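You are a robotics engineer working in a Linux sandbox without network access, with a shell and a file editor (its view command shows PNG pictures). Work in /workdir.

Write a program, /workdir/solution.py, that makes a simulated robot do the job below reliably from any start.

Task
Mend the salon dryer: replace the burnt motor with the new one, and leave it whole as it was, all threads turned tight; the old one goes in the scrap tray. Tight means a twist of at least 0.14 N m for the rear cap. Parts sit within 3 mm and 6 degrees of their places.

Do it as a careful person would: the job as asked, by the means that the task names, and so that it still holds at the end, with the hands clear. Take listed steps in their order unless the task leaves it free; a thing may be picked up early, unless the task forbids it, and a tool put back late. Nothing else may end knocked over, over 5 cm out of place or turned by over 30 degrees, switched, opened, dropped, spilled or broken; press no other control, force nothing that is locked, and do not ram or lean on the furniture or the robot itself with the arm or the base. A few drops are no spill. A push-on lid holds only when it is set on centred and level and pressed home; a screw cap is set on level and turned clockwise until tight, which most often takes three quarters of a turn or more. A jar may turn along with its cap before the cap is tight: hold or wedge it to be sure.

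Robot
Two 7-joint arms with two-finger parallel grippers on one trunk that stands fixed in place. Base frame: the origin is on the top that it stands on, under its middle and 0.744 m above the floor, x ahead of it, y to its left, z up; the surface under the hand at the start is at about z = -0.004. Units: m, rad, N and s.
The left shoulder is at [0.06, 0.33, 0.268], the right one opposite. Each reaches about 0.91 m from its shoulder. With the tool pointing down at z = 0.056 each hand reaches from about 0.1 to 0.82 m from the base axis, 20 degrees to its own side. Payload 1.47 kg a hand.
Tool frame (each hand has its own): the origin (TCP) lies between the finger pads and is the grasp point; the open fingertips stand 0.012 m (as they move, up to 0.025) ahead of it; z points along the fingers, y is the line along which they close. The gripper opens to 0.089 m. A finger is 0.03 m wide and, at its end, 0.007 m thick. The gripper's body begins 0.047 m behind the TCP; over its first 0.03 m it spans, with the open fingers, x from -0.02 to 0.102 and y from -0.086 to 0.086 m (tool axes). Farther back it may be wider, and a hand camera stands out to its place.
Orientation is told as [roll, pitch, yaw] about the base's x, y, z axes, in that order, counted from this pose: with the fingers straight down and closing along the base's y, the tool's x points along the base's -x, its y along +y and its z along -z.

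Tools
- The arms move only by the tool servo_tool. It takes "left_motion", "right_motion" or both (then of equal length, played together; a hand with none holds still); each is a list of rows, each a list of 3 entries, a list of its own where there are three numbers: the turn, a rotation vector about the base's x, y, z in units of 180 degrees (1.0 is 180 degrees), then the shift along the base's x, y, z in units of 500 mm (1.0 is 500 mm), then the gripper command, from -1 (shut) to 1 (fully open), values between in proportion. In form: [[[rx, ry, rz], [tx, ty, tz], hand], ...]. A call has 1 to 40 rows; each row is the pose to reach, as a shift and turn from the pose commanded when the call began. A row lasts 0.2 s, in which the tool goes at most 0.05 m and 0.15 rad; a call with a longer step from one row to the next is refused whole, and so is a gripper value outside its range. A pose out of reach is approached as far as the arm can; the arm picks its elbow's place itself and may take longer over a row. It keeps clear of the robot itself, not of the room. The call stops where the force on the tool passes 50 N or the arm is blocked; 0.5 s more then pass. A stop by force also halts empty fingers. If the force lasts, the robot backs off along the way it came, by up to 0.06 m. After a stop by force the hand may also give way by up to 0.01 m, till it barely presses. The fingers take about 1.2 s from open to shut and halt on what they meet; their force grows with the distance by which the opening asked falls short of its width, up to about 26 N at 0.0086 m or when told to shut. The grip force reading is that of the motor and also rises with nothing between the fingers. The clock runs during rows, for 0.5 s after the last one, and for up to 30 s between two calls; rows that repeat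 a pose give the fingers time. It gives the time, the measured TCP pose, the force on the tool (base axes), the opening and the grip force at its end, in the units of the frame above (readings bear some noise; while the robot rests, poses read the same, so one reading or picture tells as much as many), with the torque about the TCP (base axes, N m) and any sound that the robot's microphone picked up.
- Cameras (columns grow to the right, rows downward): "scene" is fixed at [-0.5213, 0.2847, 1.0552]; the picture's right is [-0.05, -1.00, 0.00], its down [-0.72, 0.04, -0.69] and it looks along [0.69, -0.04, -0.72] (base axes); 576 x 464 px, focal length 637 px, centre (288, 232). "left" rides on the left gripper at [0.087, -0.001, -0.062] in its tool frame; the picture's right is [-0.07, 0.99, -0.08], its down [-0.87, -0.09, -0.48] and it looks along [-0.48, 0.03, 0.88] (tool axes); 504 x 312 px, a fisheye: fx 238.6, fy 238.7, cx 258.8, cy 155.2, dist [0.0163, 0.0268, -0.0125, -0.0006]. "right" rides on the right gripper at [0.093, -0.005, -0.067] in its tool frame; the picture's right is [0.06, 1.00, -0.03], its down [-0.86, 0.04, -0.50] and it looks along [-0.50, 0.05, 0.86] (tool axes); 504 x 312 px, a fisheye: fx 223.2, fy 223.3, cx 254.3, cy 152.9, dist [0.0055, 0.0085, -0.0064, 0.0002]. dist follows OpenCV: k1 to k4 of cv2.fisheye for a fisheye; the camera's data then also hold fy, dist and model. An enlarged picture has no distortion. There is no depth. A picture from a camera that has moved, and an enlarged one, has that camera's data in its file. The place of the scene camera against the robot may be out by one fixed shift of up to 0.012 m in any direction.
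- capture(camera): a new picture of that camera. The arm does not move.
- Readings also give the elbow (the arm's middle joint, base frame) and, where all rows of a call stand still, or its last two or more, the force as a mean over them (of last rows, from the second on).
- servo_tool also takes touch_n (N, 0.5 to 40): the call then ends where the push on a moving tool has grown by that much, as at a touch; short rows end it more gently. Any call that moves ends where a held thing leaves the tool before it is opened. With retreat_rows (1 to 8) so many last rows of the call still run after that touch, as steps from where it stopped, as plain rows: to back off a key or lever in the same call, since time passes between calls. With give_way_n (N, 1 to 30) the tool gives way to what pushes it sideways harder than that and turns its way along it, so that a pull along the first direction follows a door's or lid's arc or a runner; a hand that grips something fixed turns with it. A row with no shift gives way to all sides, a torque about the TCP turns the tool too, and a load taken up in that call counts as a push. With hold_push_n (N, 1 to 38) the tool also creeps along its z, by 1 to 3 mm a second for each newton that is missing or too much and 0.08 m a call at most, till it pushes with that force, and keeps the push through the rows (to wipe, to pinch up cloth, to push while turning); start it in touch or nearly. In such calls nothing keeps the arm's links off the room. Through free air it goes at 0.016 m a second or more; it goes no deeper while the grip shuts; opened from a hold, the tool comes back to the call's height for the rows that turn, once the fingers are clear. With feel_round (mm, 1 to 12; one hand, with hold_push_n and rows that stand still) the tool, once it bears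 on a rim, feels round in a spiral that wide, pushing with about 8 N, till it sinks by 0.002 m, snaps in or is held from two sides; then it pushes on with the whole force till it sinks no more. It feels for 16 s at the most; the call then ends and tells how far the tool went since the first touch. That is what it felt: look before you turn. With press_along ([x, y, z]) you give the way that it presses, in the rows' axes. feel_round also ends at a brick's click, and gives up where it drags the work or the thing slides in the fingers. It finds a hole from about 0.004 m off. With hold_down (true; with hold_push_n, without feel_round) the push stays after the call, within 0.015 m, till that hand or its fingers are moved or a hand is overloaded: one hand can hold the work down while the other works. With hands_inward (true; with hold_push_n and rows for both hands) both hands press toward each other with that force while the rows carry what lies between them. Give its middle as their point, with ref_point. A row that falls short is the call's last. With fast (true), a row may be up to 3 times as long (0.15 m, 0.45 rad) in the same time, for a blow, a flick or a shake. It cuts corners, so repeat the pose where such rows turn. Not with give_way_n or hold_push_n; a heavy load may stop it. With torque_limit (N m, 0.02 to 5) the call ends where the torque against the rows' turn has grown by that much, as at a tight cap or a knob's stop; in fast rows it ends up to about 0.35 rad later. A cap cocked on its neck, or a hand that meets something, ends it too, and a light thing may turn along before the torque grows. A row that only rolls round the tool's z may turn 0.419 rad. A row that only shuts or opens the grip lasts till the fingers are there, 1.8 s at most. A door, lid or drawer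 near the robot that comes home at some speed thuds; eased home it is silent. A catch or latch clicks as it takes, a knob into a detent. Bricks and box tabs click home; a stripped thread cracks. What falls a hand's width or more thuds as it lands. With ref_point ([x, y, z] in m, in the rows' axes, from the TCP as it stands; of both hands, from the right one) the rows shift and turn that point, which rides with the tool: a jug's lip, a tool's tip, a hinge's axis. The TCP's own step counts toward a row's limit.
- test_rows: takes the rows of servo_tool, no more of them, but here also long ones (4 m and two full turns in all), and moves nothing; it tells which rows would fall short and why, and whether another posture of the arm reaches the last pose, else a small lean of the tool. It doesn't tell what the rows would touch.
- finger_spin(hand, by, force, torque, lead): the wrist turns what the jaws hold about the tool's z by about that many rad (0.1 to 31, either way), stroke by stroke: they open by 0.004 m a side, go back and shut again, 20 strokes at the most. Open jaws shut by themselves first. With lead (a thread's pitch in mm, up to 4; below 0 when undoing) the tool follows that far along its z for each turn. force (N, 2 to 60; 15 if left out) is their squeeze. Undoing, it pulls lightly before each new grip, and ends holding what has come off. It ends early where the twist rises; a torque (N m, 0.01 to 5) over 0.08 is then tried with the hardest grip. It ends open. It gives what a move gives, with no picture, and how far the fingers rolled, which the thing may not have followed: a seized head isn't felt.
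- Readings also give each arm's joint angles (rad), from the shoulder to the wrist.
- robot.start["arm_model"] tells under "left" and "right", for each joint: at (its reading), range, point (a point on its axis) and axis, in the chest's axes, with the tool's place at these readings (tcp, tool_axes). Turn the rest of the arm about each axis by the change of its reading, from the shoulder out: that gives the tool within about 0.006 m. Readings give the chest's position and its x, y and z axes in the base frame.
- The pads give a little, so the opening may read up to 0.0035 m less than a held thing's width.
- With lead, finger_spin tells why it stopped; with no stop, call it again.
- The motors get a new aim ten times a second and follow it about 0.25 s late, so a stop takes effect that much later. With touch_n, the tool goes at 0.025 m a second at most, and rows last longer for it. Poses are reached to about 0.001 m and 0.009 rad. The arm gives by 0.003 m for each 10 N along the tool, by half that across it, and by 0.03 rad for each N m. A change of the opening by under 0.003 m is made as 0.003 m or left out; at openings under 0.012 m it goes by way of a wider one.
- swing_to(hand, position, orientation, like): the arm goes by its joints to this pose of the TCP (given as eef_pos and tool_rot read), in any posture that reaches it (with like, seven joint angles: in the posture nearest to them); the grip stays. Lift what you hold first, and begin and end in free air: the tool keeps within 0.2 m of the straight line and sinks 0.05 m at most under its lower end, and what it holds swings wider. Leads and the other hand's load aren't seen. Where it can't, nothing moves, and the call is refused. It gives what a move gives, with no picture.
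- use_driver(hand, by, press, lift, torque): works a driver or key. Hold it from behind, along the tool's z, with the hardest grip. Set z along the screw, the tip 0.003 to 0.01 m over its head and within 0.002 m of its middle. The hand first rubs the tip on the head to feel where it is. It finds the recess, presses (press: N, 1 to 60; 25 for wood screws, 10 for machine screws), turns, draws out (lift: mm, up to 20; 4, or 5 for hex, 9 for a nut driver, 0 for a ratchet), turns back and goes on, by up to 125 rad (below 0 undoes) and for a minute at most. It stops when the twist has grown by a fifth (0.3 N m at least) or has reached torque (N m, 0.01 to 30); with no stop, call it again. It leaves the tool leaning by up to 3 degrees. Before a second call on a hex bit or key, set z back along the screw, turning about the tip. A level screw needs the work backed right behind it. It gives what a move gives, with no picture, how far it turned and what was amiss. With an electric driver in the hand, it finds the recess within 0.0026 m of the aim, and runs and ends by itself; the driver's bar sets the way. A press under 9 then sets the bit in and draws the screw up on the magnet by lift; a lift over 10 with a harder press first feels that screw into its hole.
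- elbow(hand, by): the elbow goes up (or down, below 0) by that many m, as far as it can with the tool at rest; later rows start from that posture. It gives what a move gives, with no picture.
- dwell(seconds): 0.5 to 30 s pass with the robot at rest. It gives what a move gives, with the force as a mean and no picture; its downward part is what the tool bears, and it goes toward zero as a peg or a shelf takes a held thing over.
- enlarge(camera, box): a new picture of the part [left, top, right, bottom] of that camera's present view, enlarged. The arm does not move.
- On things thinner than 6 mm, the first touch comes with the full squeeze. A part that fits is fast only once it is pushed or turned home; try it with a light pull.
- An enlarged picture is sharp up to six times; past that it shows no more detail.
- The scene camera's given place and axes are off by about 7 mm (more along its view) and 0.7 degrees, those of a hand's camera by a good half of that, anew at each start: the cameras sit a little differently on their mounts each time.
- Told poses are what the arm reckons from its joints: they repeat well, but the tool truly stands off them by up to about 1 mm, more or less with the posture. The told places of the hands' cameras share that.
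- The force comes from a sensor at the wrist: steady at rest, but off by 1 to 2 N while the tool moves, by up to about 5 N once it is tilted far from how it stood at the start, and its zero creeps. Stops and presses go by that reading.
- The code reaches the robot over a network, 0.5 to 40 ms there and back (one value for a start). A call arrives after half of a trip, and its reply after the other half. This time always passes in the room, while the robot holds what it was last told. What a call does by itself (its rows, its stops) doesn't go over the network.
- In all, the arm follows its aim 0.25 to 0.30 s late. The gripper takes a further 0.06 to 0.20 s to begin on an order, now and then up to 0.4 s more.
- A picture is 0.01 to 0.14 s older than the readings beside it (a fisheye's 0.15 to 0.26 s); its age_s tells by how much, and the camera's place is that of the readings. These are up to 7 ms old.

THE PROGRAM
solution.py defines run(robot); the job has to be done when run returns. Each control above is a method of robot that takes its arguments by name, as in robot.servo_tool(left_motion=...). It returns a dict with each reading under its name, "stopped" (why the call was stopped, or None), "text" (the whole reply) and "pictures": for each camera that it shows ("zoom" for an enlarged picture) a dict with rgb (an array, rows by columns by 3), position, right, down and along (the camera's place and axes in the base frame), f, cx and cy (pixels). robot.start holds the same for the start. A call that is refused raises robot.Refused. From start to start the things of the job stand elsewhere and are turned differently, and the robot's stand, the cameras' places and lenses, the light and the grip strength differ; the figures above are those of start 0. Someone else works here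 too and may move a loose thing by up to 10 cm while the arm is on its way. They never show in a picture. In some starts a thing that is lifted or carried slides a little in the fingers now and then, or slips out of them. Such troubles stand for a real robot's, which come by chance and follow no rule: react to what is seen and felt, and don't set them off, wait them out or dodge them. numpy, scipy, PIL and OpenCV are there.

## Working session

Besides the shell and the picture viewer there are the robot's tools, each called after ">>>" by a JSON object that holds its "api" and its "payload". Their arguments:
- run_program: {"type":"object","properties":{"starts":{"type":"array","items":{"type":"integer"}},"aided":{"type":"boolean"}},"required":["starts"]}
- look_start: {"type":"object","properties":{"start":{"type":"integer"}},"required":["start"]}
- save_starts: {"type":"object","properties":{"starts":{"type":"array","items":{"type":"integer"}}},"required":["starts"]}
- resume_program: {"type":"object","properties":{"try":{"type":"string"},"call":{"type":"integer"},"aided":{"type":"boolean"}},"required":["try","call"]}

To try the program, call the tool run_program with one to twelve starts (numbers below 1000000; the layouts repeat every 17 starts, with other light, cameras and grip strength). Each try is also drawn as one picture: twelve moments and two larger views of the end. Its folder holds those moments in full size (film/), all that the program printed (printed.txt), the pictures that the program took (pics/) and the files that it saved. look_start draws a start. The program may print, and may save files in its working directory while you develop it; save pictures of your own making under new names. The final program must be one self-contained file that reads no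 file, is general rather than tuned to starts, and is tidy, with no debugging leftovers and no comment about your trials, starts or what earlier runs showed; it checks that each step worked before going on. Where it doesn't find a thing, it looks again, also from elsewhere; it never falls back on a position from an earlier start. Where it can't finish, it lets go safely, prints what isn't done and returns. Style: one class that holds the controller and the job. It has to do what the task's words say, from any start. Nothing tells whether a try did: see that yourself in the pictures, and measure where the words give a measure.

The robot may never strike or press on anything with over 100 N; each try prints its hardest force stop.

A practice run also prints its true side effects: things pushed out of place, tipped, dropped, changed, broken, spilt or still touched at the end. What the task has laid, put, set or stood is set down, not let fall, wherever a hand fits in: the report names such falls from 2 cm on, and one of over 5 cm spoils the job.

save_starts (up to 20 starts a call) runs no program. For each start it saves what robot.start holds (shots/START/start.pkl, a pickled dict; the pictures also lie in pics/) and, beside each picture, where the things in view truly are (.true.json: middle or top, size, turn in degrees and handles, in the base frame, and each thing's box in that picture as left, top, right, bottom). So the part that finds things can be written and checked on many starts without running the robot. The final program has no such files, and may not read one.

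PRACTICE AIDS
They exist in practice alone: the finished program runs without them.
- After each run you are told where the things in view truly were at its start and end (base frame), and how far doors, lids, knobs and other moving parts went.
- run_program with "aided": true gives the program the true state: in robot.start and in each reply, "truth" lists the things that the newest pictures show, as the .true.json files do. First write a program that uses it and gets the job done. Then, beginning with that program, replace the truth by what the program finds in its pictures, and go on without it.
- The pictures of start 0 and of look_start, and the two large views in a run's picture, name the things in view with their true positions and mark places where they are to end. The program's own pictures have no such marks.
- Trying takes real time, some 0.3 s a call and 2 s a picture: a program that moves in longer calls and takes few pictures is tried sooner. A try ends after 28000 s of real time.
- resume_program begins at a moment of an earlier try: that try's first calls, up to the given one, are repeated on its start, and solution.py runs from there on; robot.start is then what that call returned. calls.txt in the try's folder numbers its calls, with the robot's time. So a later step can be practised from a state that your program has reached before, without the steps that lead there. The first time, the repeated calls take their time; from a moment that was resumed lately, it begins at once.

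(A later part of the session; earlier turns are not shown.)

```bash
cd /workdir && sed -n 420,800p src/main.py
```

```text
    def move(self, hand, position, axes=None, **options):
        start, start_axes = self.aim[hand]
        spin = 0 * UP if axes is None else turn_between(start_axes, axes)
        return self.servo(hand, position - start, spin, **options)

    def move_clear(self, hand, position, axes=None):
        """Move slowly through what should be free air."""
        if self.move(hand, position, axes, touch_n=7):
            raise Setback(f"the {hand} hand met something")

    def lower(self, hand, z, force):
        """Go down until the push has grown by force, to z at most. Tells whether it touched."""
        drop = z - self.aim[hand][0][2]
        return self.servo(hand, drop * UP, pace=max(0.002, abs(drop) / 38), touch_n=force)

    def over(self, point, height=TRAVEL):
        """The place so high over a point of the table, or as near as the left arm's column allows."""
        out = point - self.shoulder("left")
        return at_height(self.shoulder("left") + max(span(out), COLUMN_ROOM) * heading(bearing(out)),
                         self.table + height)

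    def rise(self, height=TRAVEL):
        """Lift the left hand straight up, and then away from the arm's column if close to it."""
        position = self.aim["left"][0]
        goal = self.over(position, height)
        if position[2] < goal[2] - 0.1 and span(goal - position) > 0.002:
            self.move("left", position + 0.035 * UP)
        if position[2] < goal[2] - 0.005:
            self.move("left", goal)

    def grip(self, hand, gap):
        gap = min(gap, FULL_GAP)
        if gap != self.gap[hand]:
            self.gap[hand] = gap
            self.servo(hand)

    def swing(self, hand, position, axes):
        joints = self.posture(hand, position, axes)
        if joints is None:
            raise Setback(f"a pose is out of the {hand} arm's reach")
        angles = Rotation.from_matrix(axes @ FINGERS_DOWN).as_euler("xyz")
        self.state = self.call("swing_to", hand=hand, position=position.tolist(),
                               orientation=angles.tolist(), like=joints.tolist())
        self.aim[hand] = self.pose(hand) if self.state["stopped"] else (position, axes)
        if self.state["stopped"]:
            raise Setback(self.state["stopped"])

    def try_swing(self, position, axes):
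        """Swing the left arm to a pose if it can get there; tells whether it did."""
        before = self.state
        try:
            self.swing("left", position, axes)
        except Setback:
            if self.state is not before:
                raise
        return self.state is not before

    def in_reach(self, hand, poses):
        start, start_axes = self.aim[hand]
        rows = [self.row(hand, position - start, turn_between(start_axes, axes)) for position, axes in poses]
        return "fall short" not in self.call("test_rows", **{f"{hand}_motion": rows})["text"]

    def carry(self, point):
        """Rise, and bring a held part over a point: slowly, so that it isn't flung if it slips."""
        self.rise()
        start, axes = self.aim["left"]
        goal = self.over(point), turn((self.mid_yaw("left", point) - self.mid_yaw("left", start)) * UP) @ axes
        if self.held and self.in_reach("left", [goal]):
            self.move("left", *goal, pace=max(0.01, span(goal[0] - start) / 38))

    def go_over(self, point, yaw):
        self.carry(point)
        self.swing("left", self.over(point), tool_axes(yaw))

    def go_to_lookout(self, azimuth):
        self.rise(0.33)
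        return self.try_swing(self.shoulder("left") + 0.32 * heading(azimuth) + 0.42 * UP,
                              tool_axes(azimuth + np.pi, -0.3))

    def park_right(self):
        position, rest = self.aim["right"][0], self.shoulder("right") + 0.22 * heading(0.9) + 0.55 * UP
        self.dryer_held = False
        if position[2] < 0.44:
            self.move("right", at_height(position, 0.45))
        if np.linalg.norm(position - rest) > 0.01:
            self.swing("right", rest, tool_axes(0.2))

    def obstacles(self, target):
        """Tops of what stands round a target: the dryer, the tray, loose parts, the arm's
        column, and a slope like the leaflet's wherever the table was not seen."""
        unseen = ndimage.binary_dilation(~self.bench, iterations=10,
                                         mask=~self.bare & (span(self.map - target) > 0.04))
        heights = np.minimum(ndimage.distance_transform_edt(unseen) * MAP_STEP * 1.75, 0.3)
        offsets = self.map - self.axis
        along, across = offsets @ heading(self.handle), offsets @ heading(self.handle + np.pi / 2)
        shapes = [(span(offsets) < 0.035, CAP.seat - 0.01),
                  ((along > 0) & (along < 0.195) & (np.abs(across) < 0.03), HANDLE_TOP + 0.01),
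                  (span(self.map - self.shoulder("left")) < 0.055, 0.3)]
        if span(self.tray[0] - target) > self.tray[1]:
            shapes.append((span(self.map - self.tray[0]) < 1.2 * self.tray[1], TRAY_RIM))
        shapes += [(span(self.map - top) < 0.028, part.height)
                   for part, top in self.places.items() if span(top - target) > 0.02]
        for inside, height in shapes:
            heights = np.maximum(heights, inside * height)
        keep = (heights > 0) & (span(self.map - target) < 0.28)
        return np.c_[self.map[keep][:, :2], self.table + heights[keep]][::2]

    def reach_for(self, target, gap, leans=(0.0, 0.15, -0.15, 0.3, -0.3), cost=lambda yaw, lean: 0.0, entry=None):
        """Go over a TCP target on the table, or over the entry of a level way in to it; gives the yaw and
        lean with which it is best reached. A way's cost counts against the room left round the hand."""
        entry = target + (HOVER - 0.005) * UP if entry is None else entry
        tops, outline = self.obstacles(target), hand_outline(gap)
        middle = self.mid_yaw("left", target)

        def wrist_room(yaw, lean):
            return span(target - 0.3 * tool_axes(yaw, lean)[:, 2] - self.shoulder("left")) - COLUMN_ROOM

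        def merit(way):
            hand = outline @ tool_axes(*way).T
            offsets = np.vstack([entry + hand, target + hand])[:, None] - tops
            room = np.where(offsets[..., 2] > 0, np.linalg.norm(offsets, axis=-1), span(offsets)).min(initial=0.03)
            return (room + 0.25 * min(wrist_room(*way), 0.025)
                    - 0.03 * abs(way[1]) - 0.001 * abs(way[0] - middle) - cost(*way))

        ways = [(yaw, lean) for yaw in middle + np.linspace(-2.8, 2.8, 29) for lean in leans
                if wrist_room(yaw, lean) > -0.005 and cost(yaw, lean) < np.inf]
        self.carry(entry)
        for yaw, lean in sorted(ways, key=merit, reverse=True):
            path = [(point, tool_axes(yaw, lean)) for point in (entry, at_height(target, entry[2]), target - 0.003 * UP)]
            if self.try_swing(self.over(entry), tool_axes(yaw)) and self.in_reach("left", path):
                return yaw, lean
        raise Setback("the left hand finds no way down to the table there")

    # --------------------------------------------------------------- looking

    def in_tool_frame(self, picture):
        position, axes = self.pose("left")
        return moved_camera(picture, axes.T, -axes.T @ position)

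    def placed(self, picture, pose, mount):
        """A picture told in the tool frame, put right for the mount and into the base frame."""
        return moved_camera(moved_camera(picture, turn(mount[:3]), mount[3:]), pose[1], pose[0])

    def photo(self, point=None, radius=None):
        """A picture of the left camera at rest, enlarged round a point if one is given."""
        self.state = self.call("dwell", seconds=0.5)
        if point is None:
            picture = self.call("capture", camera="left")["pictures"]["left"]
        else:
            view = self.placed(self.lens, self.pose("left"), self.mount)
            rim = project(view, point + radius * heading(np.arange(16) * np.pi / 8))
            size = view["rgb"].shape[1::-1]
            low, high = np.clip(rim.min(axis=0), 0, size), np.clip(rim.max(axis=0), 0, size)
            if min(high - low) < 16:
                return self.photo()
            box = [int(edge) for edge in (*low, *high)]
            picture = self.call("enlarge", camera="left", box=box)["pictures"]["zoom"]
        return self.placed(self.in_tool_frame(picture), self.pose("left"), self.mount)

    def sight(self, part, guess, reach):
        return find_top(self.photo(guess, reach + 0.03), part, guess, reach)

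    def map_at(self, height, step=MAP_STEP):
        """The grid that covers the table, so high over it."""
        middle = self.shoulder("left") + 0.25 * heading(SURVEY[1])
        return level_grid(at_height(middle, self.table + height), 0.56, step)

    def survey(self):
        """Map the table, and find the dryer and the tray on it."""
        self.park_right()
        self.grip("left", FULL_GAP)
        pictures = []
        for azimuth in SURVEY:
            self.go_to_lookout(azimuth)
            pictures.append(self.photo())
        middle = span(self.map - self.map.mean(axis=(0, 1)) + 0.08 * heading(SURVEY[1])) < 0.25
        votes = np.sum([bare_table(picture, self.map_at(0), middle) for picture in pictures], axis=0)
        patches, _ = ndimage.label(ndimage.binary_opening(votes > 0, iterations=2))
        self.bare = patches == 1 + np.bincount(patches[middle], minlength=2)[1:].argmax()
        self.free = self.bare & (votes > 1)
        cells = 0.09 / MAP_STEP
        self.bench = ndimage.distance_transform_edt(ndimage.distance_transform_edt(~self.bare) <= cells) > cells
        self.axis = self.search_dryer(pictures)
        self.calibrate()
        self.handle = find_handle(pictures, at_height(self.axis, self.table + HANDLE_TOP - 0.015))
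        trays = [tray for tray in map(self.tray_in, pictures) if tray]
        self.tray = max(trays, key=lambda tray: tray[1]) if trays else self.search_tray()

    def lookouts(self, near=None):
        """Visit the places from which the table is looked over, the nearest first."""
        wanted = bearing((self.aim["left"][0] if near is None else near) - self.shoulder("left"))
        for gap, azimuths in ((FULL_GAP, SURVEY), (0.0, (0.9, 0.0, -0.7, -1.15))):
            self.grip("left", gap)      # the fingers hide other places when shut
            for azimuth in sorted(azimuths, key=lambda a: abs(a - wanted)):
                if self.go_to_lookout(azimuth):
                    yield self.photo()

    def top_map(self, picture, part, height):
        """How much each cell of the map looks like the part's top, so high over the table."""
        return ndimage.maximum_filter(top_scores(picture, part, self.map_at(height, MAP_STEP / 2)), 7)[::2, ::2]

    def search_dryer(self, pictures):
        """The cap's top. The leaflet shows one too, but not in one place in all pictures."""
        inland = ndimage.distance_transform_edt(self.bench) * MAP_STEP > 0.035
        scores = np.mean([self.top_map(picture, CAP, CAP.seat) for picture in pictures], axis=0)
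        for _ in self.lookouts():
            for guess in peaks(scores * inland, self.map_at(CAP.seat), 0.2, 0.04, 3):
                top = self.sight(CAP, guess, 0.03)
                if top is not None:
                    return top
        raise Stuck("the dryer is not to be seen")

    def search_standing(self, part, near):
        """Look closely at every small or round thing on the table; gives the part's top, or None."""
        r, height = span(level_grid(0.0, 0.06, MAP_STEP)), part.height * self.scale
        for picture in self.lookouts(near):
            clutter = ~bare_table(picture, self.map_at(height / 2), self.free)
            scores = (window_mean(clutter, r < 0.024) - window_mean(clutter, (r > 0.04) & (r < 0.06))
                      + 4 * self.top_map(picture, part, height))
            for guess in peaks(scores * self.bench, self.map_at(height), 0.6, 0.06, 9):
                top = self.sight(part, guess, 0.06)
                if top is not None:
                    return top
        return None

    def search_lying(self, motor, near):
        """Look down on what may be a fallen motor as seen from most lookouts; gives what find_lying does."""
        height, out = CAN.width * self.scale / 2, span(self.map - self.shoulder("left"))
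        grid, bearings = self.map_at(height, MAP_STEP / 2), np.arange(24) * np.pi / 12
        scores = np.median([ndimage.maximum_filter(lying_scores(picture, grid, self.scale, bearings).max(axis=0), 7)
                            for picture in self.lookouts(near)], axis=0)[::2, ::2]
        in_reach = self.bench & (out > 0.1) & (out < 0.58) & (self.map[..., 0] > -0.05)
        for guess in peaks(scores * in_reach, self.map_at(height), 0.41, 0.05, 4):
            yaw = self.mid_yaw("left", guess) + 2.8
            if self.try_swing(self.over(guess + ASIDE * heading(yaw), 0.36), tool_axes(yaw)):
                found = find_lying(self.photo(guess, 0.08), motor, guess, self.scale)
                if found:
                    return found
        return None

    def tray_in(self, picture):
        return find_tray(picture, level_grid(self.map_at(TRAY_RIM - 0.003).mean(axis=(0, 1)), 0.45, 0.002))

    def search_tray(self):
        for picture in self.lookouts():
            tray = self.tray_in(picture)
            if tray:
                return tray
        raise Stuck("the scrap tray is not to be seen")

    def feel_top(self, lowest):
        """The height of what lies under the shut fingertips; None if nothing does above lowest."""
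        self.grip("left", 0.0)
        touched = self.lower("left", lowest + FINGERTIP, 3)
        return self.pose("left")[0][2] - FINGERTIP if touched else None

    def calibrate(self):
        """Find the dryer's axis and the camera's true mount together: see the cap's badge
        from several sides and heights, and feel how high it is."""
        yaw, views = self.mid_yaw("left", self.axis), []

        def view():
            picture = self.photo(self.axis, 0.045)
            top = find_top(picture, CAP, self.axis, 0.025)
            if top is not None:
                views.append((self.in_tool_frame(picture), self.pose("left"), project(picture, top)))
            return self.axis if top is None else top

        def misfit(guess):
            errors = [(project(self.placed(picture, pose, guess[2:]), at_height(guess, self.axis[2])) - pixel)
                      / picture["f"] for picture, pose, pixel in views]
            return np.r_[np.ravel(errors) / 0.002, guess[2:5] / 0.008, guess[5:] / 0.004]

        for offset in (0.17 * UP, 0.09 * UP + ASIDE * heading(yaw + 1.5)):
            self.swing("left", self.axis + offset, tool_axes(yaw + 1.5))
            self.axis = view()
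        for roll in (2.1, -2.1, 0.0):
            self.swing("left", self.axis + 0.06 * UP, tool_axes(yaw + roll))
            view()
        top = self.feel_top(self.axis[2] - 0.03)
        if top is None:
            raise Setback("the rear cap is not where it was seen")
        self.axis, self.table = at_height(self.axis, top), top - CAP.seat
        self.move("left", self.axis + 0.032 * UP)
        self.grip("left", FULL_GAP)
        self.move("left", self.axis + 0.018 * UP)
        view()
        self.rise()
        if len(views) < 5:
            raise Setback("the rear cap does not show clearly")
        fit = least_squares(misfit, np.r_[self.axis[:2], self.mount], x_scale=0.001)
        self.axis, self.mount = at_height(fit.x, top), fit.x[2:]

    def measure_table(self):
        """Feel the table's height; the cap's height over it gives the parts' size."""
        spot, _ = self.free_spot()
        self.move_clear("left", spot + 0.045 * UP)
        table = self.feel_top(self.table - 0.015)
        self.rise()
        if table is None or abs(table - self.table) > 0.014:
            raise Setback("the table was not felt where it should be")
        self.table, self.scale = table, (self.axis[2] - table) / CAP.seat

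    def roomy_spot(self, usable, wanted):
        """Of the map's usable cells with the wanted room round them, the nearest to the dryer."""
        room = ndimage.distance_transform_edt(self.free) * MAP_STEP
        for top in self.places.values():
            room = np.minimum(room, span(self.map - top) - 0.03)
        merit = np.where(usable, 10 * np.minimum(room, wanted) - span(self.map - self.axis), -np.inf)
        return self.map_at(0)[np.unravel_index(merit.argmax(), merit.shape)]

    def bare_round(self, spot):
        """The cells of the map that show the table now, from over a spot."""
        return bare_table(self.photo(), self.map_at(0), self.free & (span(self.map - spot) < 0.15))

    def vacant(self, spot, radius, bare):
        """Tells whether a spot lies among the bare cells, and notes what stands there if not."""
        taken = ~bare & (span(self.map - spot) < radius)
        if taken.sum() >= 12:
            self.free &= ~taken
        return taken.sum() < 12

    def tray_entry(self):
        """A bare spot beside the tray, on the way from the dryer and away from its handle."""
        middle, half_width = self.tray
        usable = ((span(self.map - middle) < half_width + 0.07) & (span(self.map - self.shoulder("left")) > COLUMN_ROOM)
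                  & (span(self.map - self.axis) > 0.085) & ((self.map - self.axis) @ heading(self.handle) < -0.005))
        return self.roomy_spot(usable, 0.035)

    def free_spot(self, lean=0.0):
        """Go over a bare spot of the table, away from the handle; gives it and the tool's axes there."""
        out = span(self.map - self.shoulder("left"))
        usable = ((out > 0.24) & (out < 0.5) & (self.map[..., 0] > 0.1) & (span(self.map - self.axis) > 0.13)
                  & (ndimage.distance_transform_edt(self.bench) * MAP_STEP > 0.09)
                  & ((self.map - self.axis) @ heading(self.handle) < -0.06)
                  & (span(self.map - self.tray_entry()) > 0.08))
        for _ in range(TRIES):
            spot = self.roomy_spot(usable, 0.07)
            way = self.reach_for(spot + 0.025 * UP, 0.07, (lean,))
            if self.vacant(spot, 0.045, self.bare_round(spot)):
                return spot, tool_axes(*way)
        raise Setback("no bare spot was found on the table")

    # -------------------------------------------------------------- handling

    def seat(self, part):
        return at_height(self.axis, self.table + part.seat * self.scale)

    def work_yaw(self):
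        """The left hand's yaw at the dryer: the camera away from the handle, if the wrist can."""
        middle = self.mid_yaw("left", self.axis)
        return middle + np.clip((self.handle - middle + np.pi) % (2 * np.pi) - np.pi, -2.6, 2.6)

    def open_round(self, part):
        self.held = None
        self.grip("left", part.width * self.scale + 0.016)

    def squeeze(self, part):
        self.grip("left", 0.0)
        if abs(self.state["left_finger_gap"] - part.width * self.scale) > 0.006:
            raise Setback(f"the fingers did not close on the {part.name}")

    def grasp(self, part, top, yaw, lean=0.0):
        """Take hold of a part from just above it, and note how it sits in the hand."""
        self.open_round(part)
        self.move_clear("left", top + (part.grip + 0.012 * abs(lean)) * UP, tool_axes(yaw, lean))
        self.squeeze(part)
        position, axes = self.pose("left")
        self.held, self.held_top, self.held_lean = part, axes.T @ (top - position) * [1, 0, 1], lean

    def holding(self):
        return self.held is not None and self.state["left_finger_gap"] > self.held.width * self.scale - 0.008

    def held_at(self):
        position, axes = self.pose("left")
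        return position + axes @ self.held_top

    def check_held(self):
        if not self.holding():
            raise Setback(f"the {self.held.name} slipped out of the fingers")
```

```bash
cd /workdir && sed -n 800,1200p src/main.py
```

```text
    def pick_up(self, part):
        """Find a part on the table, wherever it is by now, and lift it."""
        top = near = self.places.pop(part, None)

        def tried_in_vain(yaw, lean):
            return sum(0.008 * (abs(yaw - way[0]) < 0.7) + 0.003 * (lean == way[1]) for way in self.vain_ways)

        for _ in range(TRIES):
            guess = self.retrieve(part, near) if top is None else top
            self.open_round(part)
            way = self.reach_for(guess + part.grip * UP, self.gap["left"], cost=tried_in_vain)
            top = self.sight(part, guess, 0.11)
            if top is not None and span(top - guess) > 0.005:
                continue
            self.vain_ways.append(way)
            if top is not None:
                self.move_clear("left", top + HOVER * UP, tool_axes(*way))
                top = self.sight(part, top, 0.012)
            if top is not None:
                self.places[part] = top
                self.grasp(part, top, *way)
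                self.vain_ways.clear()
                self.rise()
                return self.check_held()
        raise Setback(f"the {part.name} is not where it was seen")

    def retrieve(self, part, near):
        """Search the table for a part, and stand a fallen motor on its foot; gives the part's top."""
        for _ in range(TRIES):
            top = self.search_standing(part, near)
            if top is not None:
                return top
            if part not in MOTORS:
                break
            lying = self.search_lying(part, near)
            if lying:
                return self.stand_up(part, *lying)
            self.pick_up(UPTURNED[part])
            self.put_aside(-TIP_UP)         # lays it on its side
            near = self.places.pop(UPTURNED[part])
        raise Stuck(f"the {part.name} is not to be found on the table")

    def stand_up(self, motor, can, fan):
        """Grip a lying motor by its can, and set it down tipped so far toward its foot
        that it settles on it; gives its top."""
        def fan_side(yaw):
            return np.sign(tool_axes(yaw)[:, 0] @ heading(fan))

        def unfit(yaw, lean):       # the camera lets the hand tip only a little toward its side
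            return np.inf if abs(np.sin(yaw - fan)) > 0.1 or lean - fan_side(yaw) * TIP_UP > 0.61 else 0.0

        self.open_round(CAN)
        yaw, lean = self.reach_for(can + CAN.grip * UP, self.gap["left"], (0.3, 0.15, 0.0, -0.15, -0.3, -0.45), unfit)
        axes = tool_axes(yaw, lean)
        target = can - CAN.grip * axes[:, 2]
        self.move_clear("left", target + HOVER * UP, axes)
        self.lower("left", target[2], 3)
        self.squeeze(CAN)
        lean -= fan_side(yaw) * TIP_UP
        upright = tool_axes(yaw, lean).T @ UP * (motor.height - CAN.height / 2) * self.scale
        self.held, self.held_top = motor, axes.T @ (can - self.pose("left")[0]) + upright
        self.put_aside(lean)
        return self.places.pop(motor)

    def look_in_hand(self):
        """See whether the held part has slid in the fingers since it was picked up."""
        self.check_held()
        picture = self.in_tool_frame(self.photo(self.held_at(), 0.04))
        top, lean, clarity = fit_held(picture, self.held, self.scale, self.held_top, self.held_lean)
        if clarity < 0.45:
            raise Setback(f"the {self.held.name} does not show clearly in the fingers")
        self.held_top, self.held_lean = top, lean

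    def put_down(self, spot, axes):
        """Lower the held part onto a spot under the hand and let go once it bears."""
        part = self.held
        self.check_held()
        top = spot + part.height * self.scale * UP
        target = top - axes @ self.held_top
        self.places[part] = top
        self.move_clear("left", target + 0.025 * UP, axes)
        if not self.lower("left", target[2] - 0.01, 4):
            raise Setback(f"nothing was felt under the {part.name}")
        self.check_held()
        self.open_round(part)
        self.on_dryer.discard(part)
        self.rise()

    def put_aside(self, lean=0.0):
        self.put_down(*self.free_spot(lean))

    def put_in_tray(self):
        """Go down beside the tray and in over its rim, so that the held part cannot fall far into it."""
        middle, half_width = self.tray
        out = middle - self.shoulder("left")
        spot = at_height(middle + np.clip(COLUMN_ROOM - span(out), 0, 0.015) * heading(bearing(out)),
                         self.table + TRAY_FLOOR)
        length = self.held.height * self.scale + self.held.grip
        clearance = NEW_MOTOR.height * self.scale + 0.004      # over the rim and any part that stands by it
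        for _ in range(TRIES):
            entry = self.tray_entry() + (clearance + length) * UP
            way = self.reach_for(spot + length * UP, 0.055, (0.0, 0.1, 0.2, 0.3), entry=entry)
            bare = self.bare_round(entry)
            if np.sum(bare & (span(self.map - middle) < half_width - 0.015)) >= 12:
                raise Setback("the scrap tray is not where it was seen")
            if self.vacant(entry, 0.025, bare):
                self.move_clear("left", entry, tool_axes(*way))
                self.move_clear("left", at_height(spot, entry[2]))
                return self.put_down(spot, tool_axes(*way))
        raise Setback("no bare spot was found beside the scrap tray")

    def top_on_dryer(self, part):
        """Feel for the part on the dryer's axis; gives its top, or None if it is not there."""
        seat = self.seat(part)
        self.go_over(seat, self.work_yaw())
        self.move_clear("left", seat + (part.height + FINGERTIP + 0.005) * UP)
        top = self.feel_top(seat[2] - 0.006)
        self.servo("left", 0.012 * UP)
        return None if top is None or top < seat[2] - 0.0035 else at_height(seat, top)

    def look_down_on(self, part):
        """Tells whether the part is seen in its place; follows the dryer if it has shifted in its stand."""
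        seat, yaw = self.seat(part), self.work_yaw()
        self.go_over(seat + ASIDE * heading(yaw), yaw)
        top = self.sight(part, seat, 0.008)
        if top is not None and span(top - seat) > 0.0025:
            self.axis = at_height(top, self.axis[2])
        return top is not None

    def hold_dryer(self):
        """Press the handle into its stand with the right hand, which leans away from the left."""
        if self.dryer_held:
            return
        if (self.aim["left"][0] - self.axis) @ heading(self.handle) > -0.05:
            self.go_to_lookout(SURVEY[0])
        tip = at_height(self.axis + HOLD_POINT * heading(self.handle), self.table + HANDLE_TOP * self.scale)
        away = bearing(heading(self.handle) + 2 * heading(self.mid_yaw("right", tip)))
        axes = turn(0.45 * heading(away + np.pi / 2)) @ tool_axes(away + np.pi / 2)
        target = tip - FINGERTIP * axes[:, 2]
        self.grip("right", 0.0)
        self.swing("right", target + 0.3 * UP, axes)
        self.move_clear("right", target + 0.02 * UP)
        if not self.lower("right", target[2] - 0.012, 5):
            raise Setback("the right hand did not feel the handle")
        self.servo("right", rest=8, hold_push_n=10, hold_down=True, press_along=[0, 0, -1])
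        self.dryer_held = True

    def roll(self, angle, **options):
        """Turn the left hand about the dryer's axis; above zero undoes the cap."""
        return self.servo("left", spin=angle * UP, **options)

    def grasp_cap(self, top, roll):
        """Grip the cap on the dryer, with the wrist rolled so far from its middle."""
        yaw = self.mid_yaw("left", top) + roll
        self.open_round(CAP)
        self.move("left", at_height(self.aim["left"][0], max(self.aim["left"][0][2], top[2] + HOVER)))
        self.swing("left", top + HOVER * UP, tool_axes(yaw))
        self.grasp(CAP, top, yaw)

    def unscrew_cap(self, top):
        """Undo the cap stroke by stroke until it lifts freely."""
        climb = THREAD_PITCH * self.scale * STROKE / (2 * np.pi) * UP
        self.grasp_cap(top, -STROKE / 2)
        for stroke in range(8):
            self.roll(STROKE, shift=climb)
            if stroke >= 2:
                snagged = self.servo("left", 0.005 * UP, pace=0.002, rest=3, touch_n=6)
                if not snagged and self.state["left_ft_force"][2] > -1.5:
                    return
                self.servo("left", -0.005 * UP, pace=0.002, touch_n=6)
            self.grip("left", CAP.width * self.scale + 0.014)
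            self.roll(-STROKE, spin_pace=0.4)
            self.squeeze(CAP)
        raise Stuck("the rear cap does not come off")

    def rock_off_filter(self):
        """Unclip the held filter and rock it off the motor, which may follow a straight pull."""
        for angle in (0.055, 0.07, 0.085):
            (start, axes), height = self.aim["left"], self.held_at()[2]
            for _ in range(8):
                self.servo("left", 0.0015 * UP, rest=1)
                if self.held_at()[2] > height + 0.002:
                    break
            for step in range(2, 18):
                tilt = turn((-1) ** step * angle * axes[:, 0])
                self.move("left", start + (0.001 * step - 0.018) * UP + 0.018 * tilt @ UP, tilt @ axes, rest=1)
            self.move("left", start + 0.018 * UP, axes)
            self.draw_up()
            if any(self.sight(motor, self.seat(motor) + 0.008 * UP, 0.015) is not None for motor in MOTORS):
                return
            self.lower("left", start[2], 8)
        raise Setback("the motor does not part from the lint filter")

    def draw_up(self):
        self.servo("left", 0.035 * UP, pace=0.002)
        self.check_held()
        self.rise()

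    def take_off(self, part):
        """Take a part off the dryer into the left hand. Tells whether it was there."""
        if part not in self.on_dryer:
            return False
        if part is not CAP:
            self.hold_dryer()
        top = self.top_on_dryer(part)
        if top is None:
            self.on_dryer.discard(part)
            return False
        if part is CAP:
            self.unscrew_cap(top)
        else:
            self.grasp(part, top, self.work_yaw())
        if part is FILTER:
            self.rock_off_filter()
        else:
            self.draw_up()
        return True

    def insert(self):
        """Lower the held part into its place on the dryer and let go of it."""
        part, yaw = self.held, self.work_yaw()
        seat = self.seat(part)
        self.on_dryer.add(part)
        self.go_over(seat, yaw)
        ring = heading(yaw + np.pi / 3 * np.array([0, 3, 1, 4, 2, 5]))
        for nudge in (0 * UP, *(0.0012 * ring), *(0.0024 * ring)):
            self.look_in_hand()
            axes = tool_axes(yaw, self.held_lean)
            home = seat + nudge - axes @ self.held_top
            clear = home + (part.height * self.scale + 0.002) * UP
            self.move_clear("left", clear + 0.004 * UP, axes)
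            self.move_clear("left", at_height(2 * clear - self.pose("left")[0], clear[2]))
            self.lower("left", home[2] - 0.004, 5 if part is CAP else 10)
            self.check_held()
            if self.held_at()[2] < seat[2] + part.entered:
                self.open_round(part)
                self.places.pop(part)
                self.move("left", at_height(self.aim["left"][0], seat[2] + HOVER + 0.01))
                return
            self.move("left", clear + 0.01 * UP)
        raise Setback(f"the {part.name} does not enter its place")

    def press_home(self, part):
        """Push on the rim of an inserted part with both fingertips."""
        seat = self.seat(part)
        self.swing("left", seat + (HOVER + 0.01) * UP, tool_axes(self.work_yaw()))
        self.grip("left", part.width * self.scale - 0.015)
        for force in (16, 26):
            if not self.lower("left", seat[2] + FINGERTIP - 0.011, force):
                raise Setback(f"the {part.name} is not felt in its place")
            if self.pose("left")[0][2] - FINGERTIP < seat[2] + 0.0023:
                return
        raise Setback(f"the {part.name} does not go home")

    def screw_down(self):
        """Turn the cap stroke by stroke until it binds at the end of its thread."""
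        seat = self.seat(CAP)
        for _ in range(6):
            self.grasp_cap(seat + 0.002 * UP, STROKE / 2)
            if any(self.roll(-STROKE / 4, hold_push_n=4, torque_limit=0.12) for _ in range(4)):
                self.open_round(CAP)
                top = self.top_on_dryer(CAP)
                if top is not None and top[2] < seat[2] + 0.001:
                    return
        raise Setback("the rear cap does not run down its thread")

    def tighten(self):
        self.grasp_cap(self.seat(CAP), 1.0)
        slack = self.call("dwell", seconds=0.5)["left_ft_torque"][2]
        for _ in range(80):
            self.roll(-0.015, rest=2)
            if self.state["left_ft_torque"][2] - max(slack, 0.0) > TIGHT:
                self.open_round(CAP)
                return
        raise Setback("the rear cap does not get tight")

    # --------------------------------------------------------------- the job

    def remove(self, part):
        if self.take_off(part):
            self.put_aside()

    def scrap_old_motor(self):
        if not self.take_off(OLD_MOTOR):
            self.park_right()
            self.tray = self.search_tray()
            self.pick_up(OLD_MOTOR)
        self.put_in_tray()
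        self.park_right()
        if not self.old_motor_scrapped():
            raise Setback("the burnt motor is not seen in the scrap tray")

    def old_motor_scrapped(self):
        place = self.places[OLD_MOTOR]
        for roll in (0.0, 1.5, -1.5):
            self.go_over(place, self.mid_yaw("left", place) + roll)
            top, (middle, half_width) = self.sight(OLD_MOTOR, place, 0.05), self.tray_in(self.photo()) or self.tray
            if top is not None:
                return span(top - middle) < half_width
        return False

    def set_in(self, part, beneath):
        """Fetch a part and set it on the dryer, from scratch if an earlier attempt left it there."""
        self.remove(part)
        self.park_right()
        self.pick_up(part)
        self.look_down_on(beneath)
        self.insert()

    def push_in(self, part, beneath):
        self.set_in(part, beneath)
        self.press_home(part)
        if not self.look_down_on(part):
            raise Setback(f"the {part.name} is not seen in its place")

    def screw_on_cap(self):
        self.set_in(CAP, FILTER)
        self.screw_down()
        self.tighten()

    def look_over_work(self):
        if OLD_MOTOR not in self.places or not self.old_motor_scrapped():
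            self.scrap_old_motor()
        self.go_over(self.axis, self.mid_yaw("left", self.axis) + 0.9)
        if self.sight(CAP, self.seat(CAP), 0.008) is None:
            raise Setback("the rear cap is not seen on the dryer")

    def recover(self):
        """After a setback: set down what the left hand carries, and bring both hands up."""
        if self.holding():
            top, seat = self.held_at(), self.seat(self.held)
            if span(top - seat) > 0.01 or top[2] > seat[2] + self.held.entered:
                try:
                    self.put_aside()
                except Setback:
                    if self.holding():
                        self.lower("left", self.table, 4)
        elif self.held:
            self.places[self.held] = at_height(self.held_at(), self.table + self.held.height * self.scale)
        self.held = None
        self.grip("left", max(self.gap["left"], self.state["left_finger_gap"] + 0.016))
        self.rise()
        self.park_right()

    def attempt(self, step, *arguments):
        for _ in range(TRIES):
            try:
                return step(*arguments)
            except Setback as setback:
                reason = setback
                print(f"Setback: {reason}")
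            with suppress(Setback):
                self.recover()
        raise Stuck(reason)

    def run(self):
        steps = {"find the dryer": (self.survey,),
                 "measure the table": (self.measure_table,),
                 "take off the rear cap": (self.remove, CAP),
                 "take off the lint filter": (self.remove, FILTER),
                 "put the burnt motor in the scrap tray": (self.scrap_old_motor,),
                 "fit the new motor": (self.push_in, NEW_MOTOR, NECK),
                 "fit the lint filter": (self.push_in, FILTER, NEW_MOTOR),
                 "screw the rear cap tight": (self.screw_on_cap,),
                 "look over the work": (self.look_over_work,)}
        try:
            for name in list(steps):
                self.attempt(*steps[name])
                del steps[name]
            print("The dryer is mended.")
        except Stuck as reason:
            print(f"Stopped: {reason}. Not done: {'; '.join(steps)}.")
        with suppress(Setback):
            self.recover()
            self.rise(0.33)


def run(robot):
    DryerRepair(robot).run()
```

```bash
cd /workdir && cp src/main.py solution.py && python -c "import ast;ast.parse(open('solution.py').read())" && awk 'length>120{print FILENAME": "FNR": "length}' solution.py; cat dev/x_drop.py; cat dev/debug.py; cat mk.sh
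```

```text
solution.py: 548: 121

DONE = set()
_carry = DryerRepair.carry
def carry(s, point):
    p = s.held
    if p in MOTORS and p not in DONE:
        DONE.add(p); rng = np.random.default_rng(int(s.axis[0] * 1e7) + len(DONE))
        start = s.aim['left'][0]; f = rng.uniform(0.1, 1.0) if p is OLD_MOTOR else rng.uniform(0.2, 1.0)
        _carry(s, start + f * (point - start))
        s.grip('left', 0.046); s.grip('left', 0.0)
        s.robot.capture(camera='left'); s.robot.capture(camera='right')
        t = s.robot.T[p.name]; d = np.array(t['centre']) - s.axis
        builtins.print(f"DROP {p.name} at {span(s.aim['left'][0] - s.axis):.3f} -> r {span(d):.3f} z {t['centre'][2] - s.table:.3f} tilt {t['tilt']}")
        raise Setback('let go')
    _carry(s, point)
DryerRepair.carry = carry
_push = DryerRepair.push_in
def push_in(s, part, b):
    if part is FILTER: raise Stuck('test over, both motors done')
    _push(s, part, b)
DryerRepair.push_in = push_in


# ---- development logging
import builtins, functools, pickle, sys, traceback
_LOG = open('log.txt', 'w')
def print(*a):
    builtins.print(*a, file=_LOG, flush=True)
    if str(a[0]).startswith(('Setback', 'Stopped', 'The dryer', 'Traceback')): builtins.print(str(a[0])[-260:])
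np.set_printoptions(precision=4, suppress=True, linewidth=220)
class Spy:
    def __init__(s, robot): s._r = robot; s.start = robot.start; s.Refused = robot.Refused; s.T = {}; s.n = 0
    def __getattr__(s, name):
        f = getattr(s._r, name)
        def g(**kw):
            s.n += 1
            try: r = f(**kw)
            except s.Refused as e: print('   REFUSED', name, str(e)[:200]); raise
            for t in r.get('truth', []): s.T[t['name']] = t
            if name in ('servo_tool', 'swing_to'):
                h = kw.get('hand') or ('left' if 'left_motion' in kw else 'right')
                who = '<'.join([f.name for f in traceback.extract_stack()[:-1] if f.name not in ('w', 'servo', 'move', 'call', 'attempt', 'run', '<genexpr>')][:-4:-1])
                extra = [l[:150] for l in r['text'].split('\n') if not l.startswith(('left_', 'right_', 'chest', 'time')) and 'joints allow' not in l]
                extra = ['TOUCH' if 'as much as was asked' in e else e for e in extra]
                print(f"  {s.n} {r['time']} {h[0]} {who} p{np.round(np.array(r[h+'_eef_pos'])*1000,1)} r{r[h+'_tool_rot']} F{r[h+'_ft_force']} Tz{r[h+'_ft_torque'][2]} g{r[h+'_finger_gap']}", *extra)
            if name == 'test_rows' and 'every' not in r['text']: print('   TEST', r['text'][:200])
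            return r
        return g
def _truth(self, part):
    t = self.robot.T.get(part.name)
    return '' if t is None else f"TRUE {t['centre']} top {t['foot_top_z'][1]} tilt {t['tilt']} yaw {t['yaw']}"
def _wrap(name, after):
    f = getattr(DryerRepair, name)
    @functools.wraps(f)
    def w(self, *a, **k):
        r = f(self, *a, **k); after(self, r, *a); return r
    setattr(DryerRepair, name, w)
PICS = []
_wrap('photo', lambda s, r, *a: PICS.append(dict(pic=r, args=a, pose=s.pose('left'), T=dict(s.robot.T), n=s.robot.n, table=s.table, scale=s.scale, held=(s.held and s.held.name, s.held_top, s.held_lean, None), who=[f.name for f in traceback.extract_stack() if f.name != 'w'][-6:-1])))
_wrap('sight', lambda s, r, part, g, *a: print('SIGHT', part.name, g, '->', r, _truth(s, part)))
_wrap('search_lying', lambda s, r, p, *a: print('LYING', r, _truth(s, p)))
_wrap('stand_up', lambda s, r, p, *a: print('STOOD', r, _truth(s, p)))
_wrap('calibrate', lambda s, r: print('CALIB', s.axis, s.mount, _truth(s, CAP)))
_wrap('measure_table', lambda s, r: print('TABLE', round(s.table, 4), round(s.scale, 3), 'handle', np.degrees(s.handle), 'tray', s.tray))
_wrap('reach_for', lambda s, r, t, *a: print('REACH', t, np.array(r) - [s.mid_yaw('left', t), 0]))
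_wrap('pick_up', lambda s, r, p: print('PICKED', p.name, s.held_top, s.held_lean, s.pose('left')[0] + s.pose('left')[1] @ s.held_top, _truth(s, p)))
_wrap('look_in_hand', lambda s, r: print('INHAND', s.held.name, s.held_top, round(s.held_lean, 3), s.pose('left')[0] + s.pose('left')[1] @ s.held_top, _truth(s, s.held)))
_wrap('top_on_dryer', lambda s, r, p: print('FELT', p.name, r, s.seat(p), _truth(s, p)))
_wrap('open_round', lambda s, r, p: s.robot.T and print('   open', p.name, _truth(s, p)))
_wrap('press_home', lambda s, r, p: print('PRESSED', p.name, round(s.pose('left')[0][2] - FINGERTIP - s.seat(p)[2], 4)))
def run(robot):
    if 'left' not in robot.start['pictures']: robot.start['pictures'].update(robot.capture(camera='left')['pictures'])
    job = DryerRepair(Spy(robot))
    try: job.run()
    except Exception: print(traceback.format_exc())
    finally:
        pickle.dump(PICS, open('pics.pkl', 'wb'))
cat src/main.py dev/debug.py "$@" > solution.py; python -c "import ast;ast.parse(open('solution.py').read())"
```

>>> {"api": "run_program", "payload": {"starts": [200,201,202,203,204,205,206,207,208,209,210,211]}}

```text
start 200: the program ran to its end; ended at 599 s after 341 calls; force stops 0; side effects: none; picture: runs/049_start200/film.png
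truly, at the start (base frame, m): new motor middle [0.015, 0.188, 0.014], turned 25.0 degrees; lint filter middle [0.324, 0.128, 0.108], turned -136.0 degrees; rear cap middle [0.324, 0.128, 0.108], turned 32.0 degrees; scrap top [0.378, 0.291, -0.003], turned -133.0 degrees; salon dryer middle [0.27, 0.075, 0.048], turned -136.0 degrees; leaflet middle [0.465, 0.025, 0.123], turned -140.0 degrees; scrap tray middle [0.378, 0.291, 0.006], turned -133.0 degrees
truly, at the end (base frame, m): lint filter middle [0.325, 0.127, 0.108], turned -150.0 degrees; rear cap middle [0.324, 0.128, 0.107], turned 171.0 degrees; burnt motor middle [0.373, 0.288, 0.018], turned -175.0 degrees; scrap top [0.378, 0.291, -0.003], turned -133.0 degrees; salon dryer middle [0.269, 0.075, 0.048], turned -136.0 degrees; leaflet middle [0.465, 0.025, 0.123], turned -140.0 degrees; scrap tray middle [0.378, 0.291, 0.006], turned -133.0 degrees
Setback: stopped in row 4 (left hand): the held thing left the tool; the commanded pose is now the measured one
The dryer is mended.

start 201: the program ran to its end; ended at 538 s after 312 calls; force stops 0; side effects: none; picture: runs/049_start201/film.png
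truly, at the start (base frame, m): new motor middle [0.353, -0.027, 0.018], turned 27.0 degrees; lint filter middle [0.248, 0.055, 0.113], turned -135.0 degrees; rear cap middle [0.248, 0.055, 0.112], turned 21.0 degrees; scrap top [0.314, 0.257, 0.001], turned -168.0 degrees; leaflet middle [0.457, -0.119, 0.121], turned -133.0 degrees; scrap tray middle [0.314, 0.257, 0.01], turned -168.0 degrees; salon dryer middle [0.194, 0.001, 0.052], turned -135.0 degrees
truly, at the end (base frame, m): lint filter middle [0.248, 0.054, 0.113], turned -135.0 degrees; rear cap middle [0.248, 0.055, 0.111], turned -69.0 degrees; burnt motor middle [0.31, 0.246, 0.022], turned -168.0 degrees; scrap top [0.314, 0.257, 0.001], turned -168.0 degrees; salon dryer middle [0.194, 0.001, 0.052], turned -135.0 degrees; leaflet middle [0.457, -0.119, 0.121], turned -133.0 degrees; scrap tray middle [0.314, 0.257, 0.01], turned -168.0 degrees
The dryer is mended.

start 202: the program ran to its end; ended at 601 s after 354 calls; force stops 0; side effects: none; picture: runs/049_start202/film.png
truly, at the start (base frame, m): new motor middle [0.104, 0.1, 0.016], turned 33.0 degrees; lint filter middle [0.325, 0.114, 0.11], turned -139.0 degrees; rear cap middle [0.325, 0.114, 0.109], turned -11.0 degrees; scrap top [0.345, 0.294, -0.001], turned -83.0 degrees; leaflet middle [0.471, -0.109, 0.123], turned -145.0 degrees; salon dryer middle [0.268, 0.065, 0.05], turned -139.0 degrees; scrap tray middle [0.345, 0.294, 0.008], turned -83.0 degrees
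truly, at the end (base frame, m): lint filter middle [0.325, 0.113, 0.11], turned 150.0 degrees; rear cap middle [0.325, 0.114, 0.108], turned 108.0 degrees; burnt motor middle [0.346, 0.3, 0.02], turned -163.0 degrees; scrap top [0.345, 0.294, -0.001], turned -83.0 degrees; salon dryer middle [0.268, 0.065, 0.05], turned -139.0 degrees; leaflet middle [0.471, -0.109, 0.123], turned -145.0 degrees; scrap tray middle [0.345, 0.294, 0.008], turned -83.0 degrees
Setback: stopped in row 5 (left hand): the held thing left the tool; the commanded pose is now the measured one
The dryer is mended.

start 203: the program ran to its end; ended at 531 s after 499 calls; force stops 0; side effects: none; picture: runs/049_start203/film.png
truly, at the start (base frame, m): new motor middle [0.012, 0.199, 0.021], turned -126.0 degrees; lint filter middle [0.234, 0.199, 0.119], turned -88.0 degrees; rear cap middle [0.234, 0.199, 0.119], turned 88.0 degrees; scrap top [0.275, 0.366, 0.002], turned -84.0 degrees; leaflet middle [0.533, 0.109, 0.126], turned -91.0 degrees; salon dryer middle [0.237, 0.12, 0.056], turned -88.0 degrees; scrap tray middle [0.275, 0.366, 0.011], turned -84.0 degrees
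truly, at the end (base frame, m): new motor middle [0.012, 0.199, 0.021], turned -126.0 degrees; lint filter middle [0.38, 0.481, 0.009], turned -132.0 degrees; rear cap middle [0.412, 0.385, 0.017], turned 105.0 degrees; burnt motor middle [0.28, 0.365, 0.025], turned -171.0 degrees; scrap top [0.275, 0.366, 0.002], turned -84.0 degrees
Setback: the burnt motor is not seen in the scrap tray
Stopped: the burnt motor is not to be found on the table. Not done: put the burnt motor in the scrap tray; fit the new motor; fit the lint filter; screw the rear cap tight; look over the work.

start 204: the program ran to its end; ended at 541 s after 314 calls; force stops 0; side effects: none; picture: runs/049_start204/film.png
truly, at the start (base frame, m): new motor middle [0.321, 0.059, 0.018], turned -73.0 degrees; lint filter middle [0.247, 0.111, 0.117], turned -133.0 degrees; rear cap middle [0.247, 0.111, 0.116], turned -46.0 degrees; scrap top [0.235, 0.308, 0.0], turned -78.0 degrees; leaflet middle [0.495, 0.006, 0.139], turned -134.0 degrees; salon dryer middle [0.192, 0.053, 0.054], turned -133.0 degrees; scrap tray middle [0.235, 0.308, 0.009], turned -78.0 degrees
truly, at the end (base frame, m): lint filter middle [0.247, 0.11, 0.118], turned -145.0 degrees; rear cap middle [0.247, 0.111, 0.116], turned -133.0 degrees; burnt motor middle [0.247, 0.306, 0.022], turned -151.0 degrees; scrap top [0.235, 0.308, 0.0], turned -78.0 degrees; salon dryer middle [0.192, 0.053, 0.054], turned -134.0 degrees; leaflet middle [0.495, 0.006, 0.139], turned -134.0 degrees; scrap tray middle [0.235, 0.308, 0.009], turned -78.0 degrees
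The dryer is mended.

start 205: the program ran to its end; ended at 552 s after 315 calls; force stops 0; side effects: none; picture: runs/049_start205/film.png
truly, at the start (base frame, m): new motor middle [0.107, 0.205, 0.018], turned 12.0 degrees; lint filter middle [0.313, 0.25, 0.113], turned -86.0 degrees; rear cap middle [0.313, 0.25, 0.112], turned 6.0 degrees; scrap top [0.192, 0.321, 0.001], turned -82.0 degrees; leaflet middle [0.551, 0.165, 0.13], turned -97.0 degrees; salon dryer middle [0.318, 0.174, 0.052], turned -86.0 degrees; scrap tray middle [0.192, 0.321, 0.008], turned -82.0 degrees
truly, at the end (base frame, m): lint filter middle [0.314, 0.25, 0.113], turned -86.0 degrees; rear cap middle [0.314, 0.25, 0.111], turned 170.0 degrees; burnt motor middle [0.199, 0.317, 0.022], turned -125.0 degrees; scrap top [0.192, 0.321, 0.001], turned -82.0 degrees; salon dryer middle [0.318, 0.174, 0.052], turned -87.0 degrees; leaflet middle [0.551, 0.165, 0.13], turned -97.0 degrees; scrap tray middle [0.192, 0.321, 0.008], turned -82.0 degrees
The dryer is mended.

start 206: the program ran to its end; ended at 561 s after 329 calls; force stops 0; side effects: none; picture: runs/049_start206/film.png
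truly, at the start (base frame, m): new motor middle [0.233, 0.208, 0.02], turned -109.0 degrees; lint filter middle [0.322, 0.18, 0.12], turned -94.0 degrees; rear cap middle [0.322, 0.18, 0.118], turned -94.0 degrees; scrap top [0.24, 0.345, 0.001], turned -43.0 degrees; salon dryer middle [0.317, 0.099, 0.055], turned -94.0 degrees; leaflet middle [0.56, 0.102, 0.133], turned -102.0 degrees; scrap tray middle [0.24, 0.345, 0.011], turned -43.0 degrees
truly, at the end (base frame, m): lint filter middle [0.323, 0.179, 0.12], turned -93.0 degrees; rear cap middle [0.323, 0.179, 0.118], turned 98.0 degrees; burnt motor middle [0.248, 0.338, 0.024], turned -130.0 degrees; scrap top [0.24, 0.345, 0.001], turned -43.0 degrees; salon dryer middle [0.317, 0.098, 0.055], turned -94.0 degrees; leaflet middle [0.56, 0.102, 0.133], turned -102.0 degrees; scrap tray middle [0.24, 0.345, 0.011], turned -43.0 degrees
The dryer is mended.

start 207: the program ran to its end; ended at 555 s after 323 calls; force stops 0; side effects: none; picture: runs/049_start207/film.png
truly, at the start (base frame, m): new motor middle [0.226, 0.195, 0.014], turned 29.0 degrees; lint filter middle [0.356, 0.145, 0.109], turned -128.0 degrees; rear cap middle [0.356, 0.145, 0.108], turned -10.0 degrees; scrap top [0.274, 0.311, -0.003], turned -120.0 degrees; leaflet middle [0.514, -0.002, 0.131], turned -139.0 degrees; salon dryer middle [0.309, 0.085, 0.048], turned -128.0 degrees; scrap tray middle [0.274, 0.311, 0.005], turned -120.0 degrees
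truly, at the end (base frame, m): lint filter middle [0.357, 0.144, 0.109], turned -136.0 degrees; rear cap middle [0.356, 0.144, 0.107], turned 150.0 degrees; burnt motor middle [0.273, 0.307, 0.018], turned -66.0 degrees; scrap top [0.274, 0.311, -0.003], turned -120.0 degrees; salon dryer middle [0.308, 0.085, 0.048], turned -129.0 degrees; leaflet middle [0.514, -0.002, 0.131], turned -139.0 degrees; scrap tray middle [0.274, 0.311, 0.005], turned -120.0 degrees
The dryer is mended.

start 208: the program ran to its end; ended at 548 s after 335 calls; force stops 0; side effects: none; picture: runs/049_start208/film.png
truly, at the start (base frame, m): new motor middle [0.186, 0.085, 0.014], turned 172.0 degrees; lint filter middle [0.347, 0.214, 0.111], turned -90.0 degrees; rear cap middle [0.347, 0.214, 0.11], turned 43.0 degrees; scrap top [0.241, 0.384, -0.005], turned -119.0 degrees; salon dryer middle [0.347, 0.135, 0.048], turned -90.0 degrees; leaflet middle [0.601, 0.088, 0.13], turned -94.0 degrees; scrap tray middle [0.241, 0.384, 0.003], turned -119.0 degrees
truly, at the end (base frame, m): lint filter middle [0.348, 0.214, 0.111], turned -91.0 degrees; rear cap middle [0.348, 0.214, 0.109], turned -16.0 degrees; burnt motor middle [0.249, 0.389, 0.017], turned -70.0 degrees; scrap top [0.241, 0.384, -0.005], turned -119.0 degrees; salon dryer middle [0.347, 0.135, 0.048], turned -91.0 degrees; leaflet middle [0.601, 0.088, 0.13], turned -94.0 degrees; scrap tray middle [0.241, 0.384, 0.003], turned -119.0 degrees
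The dryer is mended.

start 209: the program ran to its end; ended at 601 s after 361 calls; force stops 0; side effects: none; picture: runs/049_start209/film.png
truly, at the start (base frame, m): new motor middle [0.076, 0.135, 0.017], turned -68.0 degrees; lint filter middle [0.292, 0.141, 0.117], turned -130.0 degrees; rear cap middle [0.292, 0.141, 0.116], turned -12.0 degrees; scrap top [0.272, 0.315, -0.001], turned -123.0 degrees; leaflet middle [0.474, 0.039, 0.133], turned -143.0 degrees; salon dryer middle [0.24, 0.08, 0.053], turned -130.0 degrees; scrap tray middle [0.272, 0.315, 0.008], turned -123.0 degrees
truly, at the end (base frame, m): lint filter middle [0.292, 0.14, 0.117], turned -98.0 degrees; rear cap middle [0.292, 0.14, 0.115], turned 125.0 degrees; burnt motor middle [0.273, 0.321, 0.021], turned -86.0 degrees; scrap top [0.272, 0.315, -0.001], turned -123.0 degrees; salon dryer middle [0.24, 0.079, 0.053], turned -131.0 degrees; leaflet middle [0.474, 0.039, 0.133], turned -143.0 degrees; scrap tray middle [0.272, 0.315, 0.008], turned -123.0 degrees
The dryer is mended.

start 210: the program ran to its end; ended at 554 s after 315 calls; force stops 0; side effects: none; picture: runs/049_start210/film.png
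truly, at the start (base frame, m): new motor middle [0.036, 0.107, 0.012], turned 162.0 degrees; lint filter middle [0.323, 0.16, 0.107], turned -129.0 degrees; rear cap middle [0.323, 0.16, 0.106], turned -129.0 degrees; scrap top [0.267, 0.302, -0.005], turned -119.0 degrees; leaflet middle [0.454, -0.052, 0.128], turned -109.0 degrees; salon dryer middle [0.275, 0.101, 0.046], turned -129.0 degrees; scrap tray middle [0.267, 0.302, 0.004], turned -119.0 degrees
truly, at the end (base frame, m): lint filter middle [0.323, 0.159, 0.107], turned -140.0 degrees; rear cap middle [0.323, 0.16, 0.106], turned 97.0 degrees; burnt motor middle [0.274, 0.298, 0.016], turned -169.0 degrees; scrap top [0.267, 0.302, -0.005], turned -119.0 degrees; salon dryer middle [0.274, 0.101, 0.046], turned -130.0 degrees; leaflet middle [0.454, -0.052, 0.128], turned -109.0 degrees; scrap tray middle [0.267, 0.302, 0.004], turned -119.0 degrees
The dryer is mended.

start 211: the program ran to its end; ended at 550 s after 319 calls; force stops 0; side effects: none; picture: runs/049_start211/film.png
truly, at the start (base frame, m): new motor middle [0.327, 0.182, 0.016], turned 70.0 degrees; lint filter middle [0.291, 0.073, 0.117], turned -132.0 degrees; rear cap middle [0.291, 0.073, 0.116], turned 36.0 degrees; scrap top [0.442, 0.25, -0.002], turned -133.0 degrees; leaflet middle [0.507, -0.036, 0.13], turned -139.0 degrees; salon dryer middle [0.237, 0.013, 0.052], turned -132.0 degrees; scrap tray middle [0.442, 0.25, 0.006], turned -133.0 degrees
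truly, at the end (base frame, m): lint filter middle [0.291, 0.072, 0.117], turned -132.0 degrees; rear cap middle [0.291, 0.073, 0.115], turned 171.0 degrees; burnt motor middle [0.444, 0.25, 0.02], turned 169.0 degrees; scrap top [0.442, 0.25, -0.002], turned -133.0 degrees; salon dryer middle [0.236, 0.013, 0.052], turned -133.0 degrees; leaflet middle [0.507, -0.036, 0.13], turned -139.0 degrees; scrap tray middle [0.442, 0.25, 0.006], turned -133.0 degrees
The dryer is mended.
```

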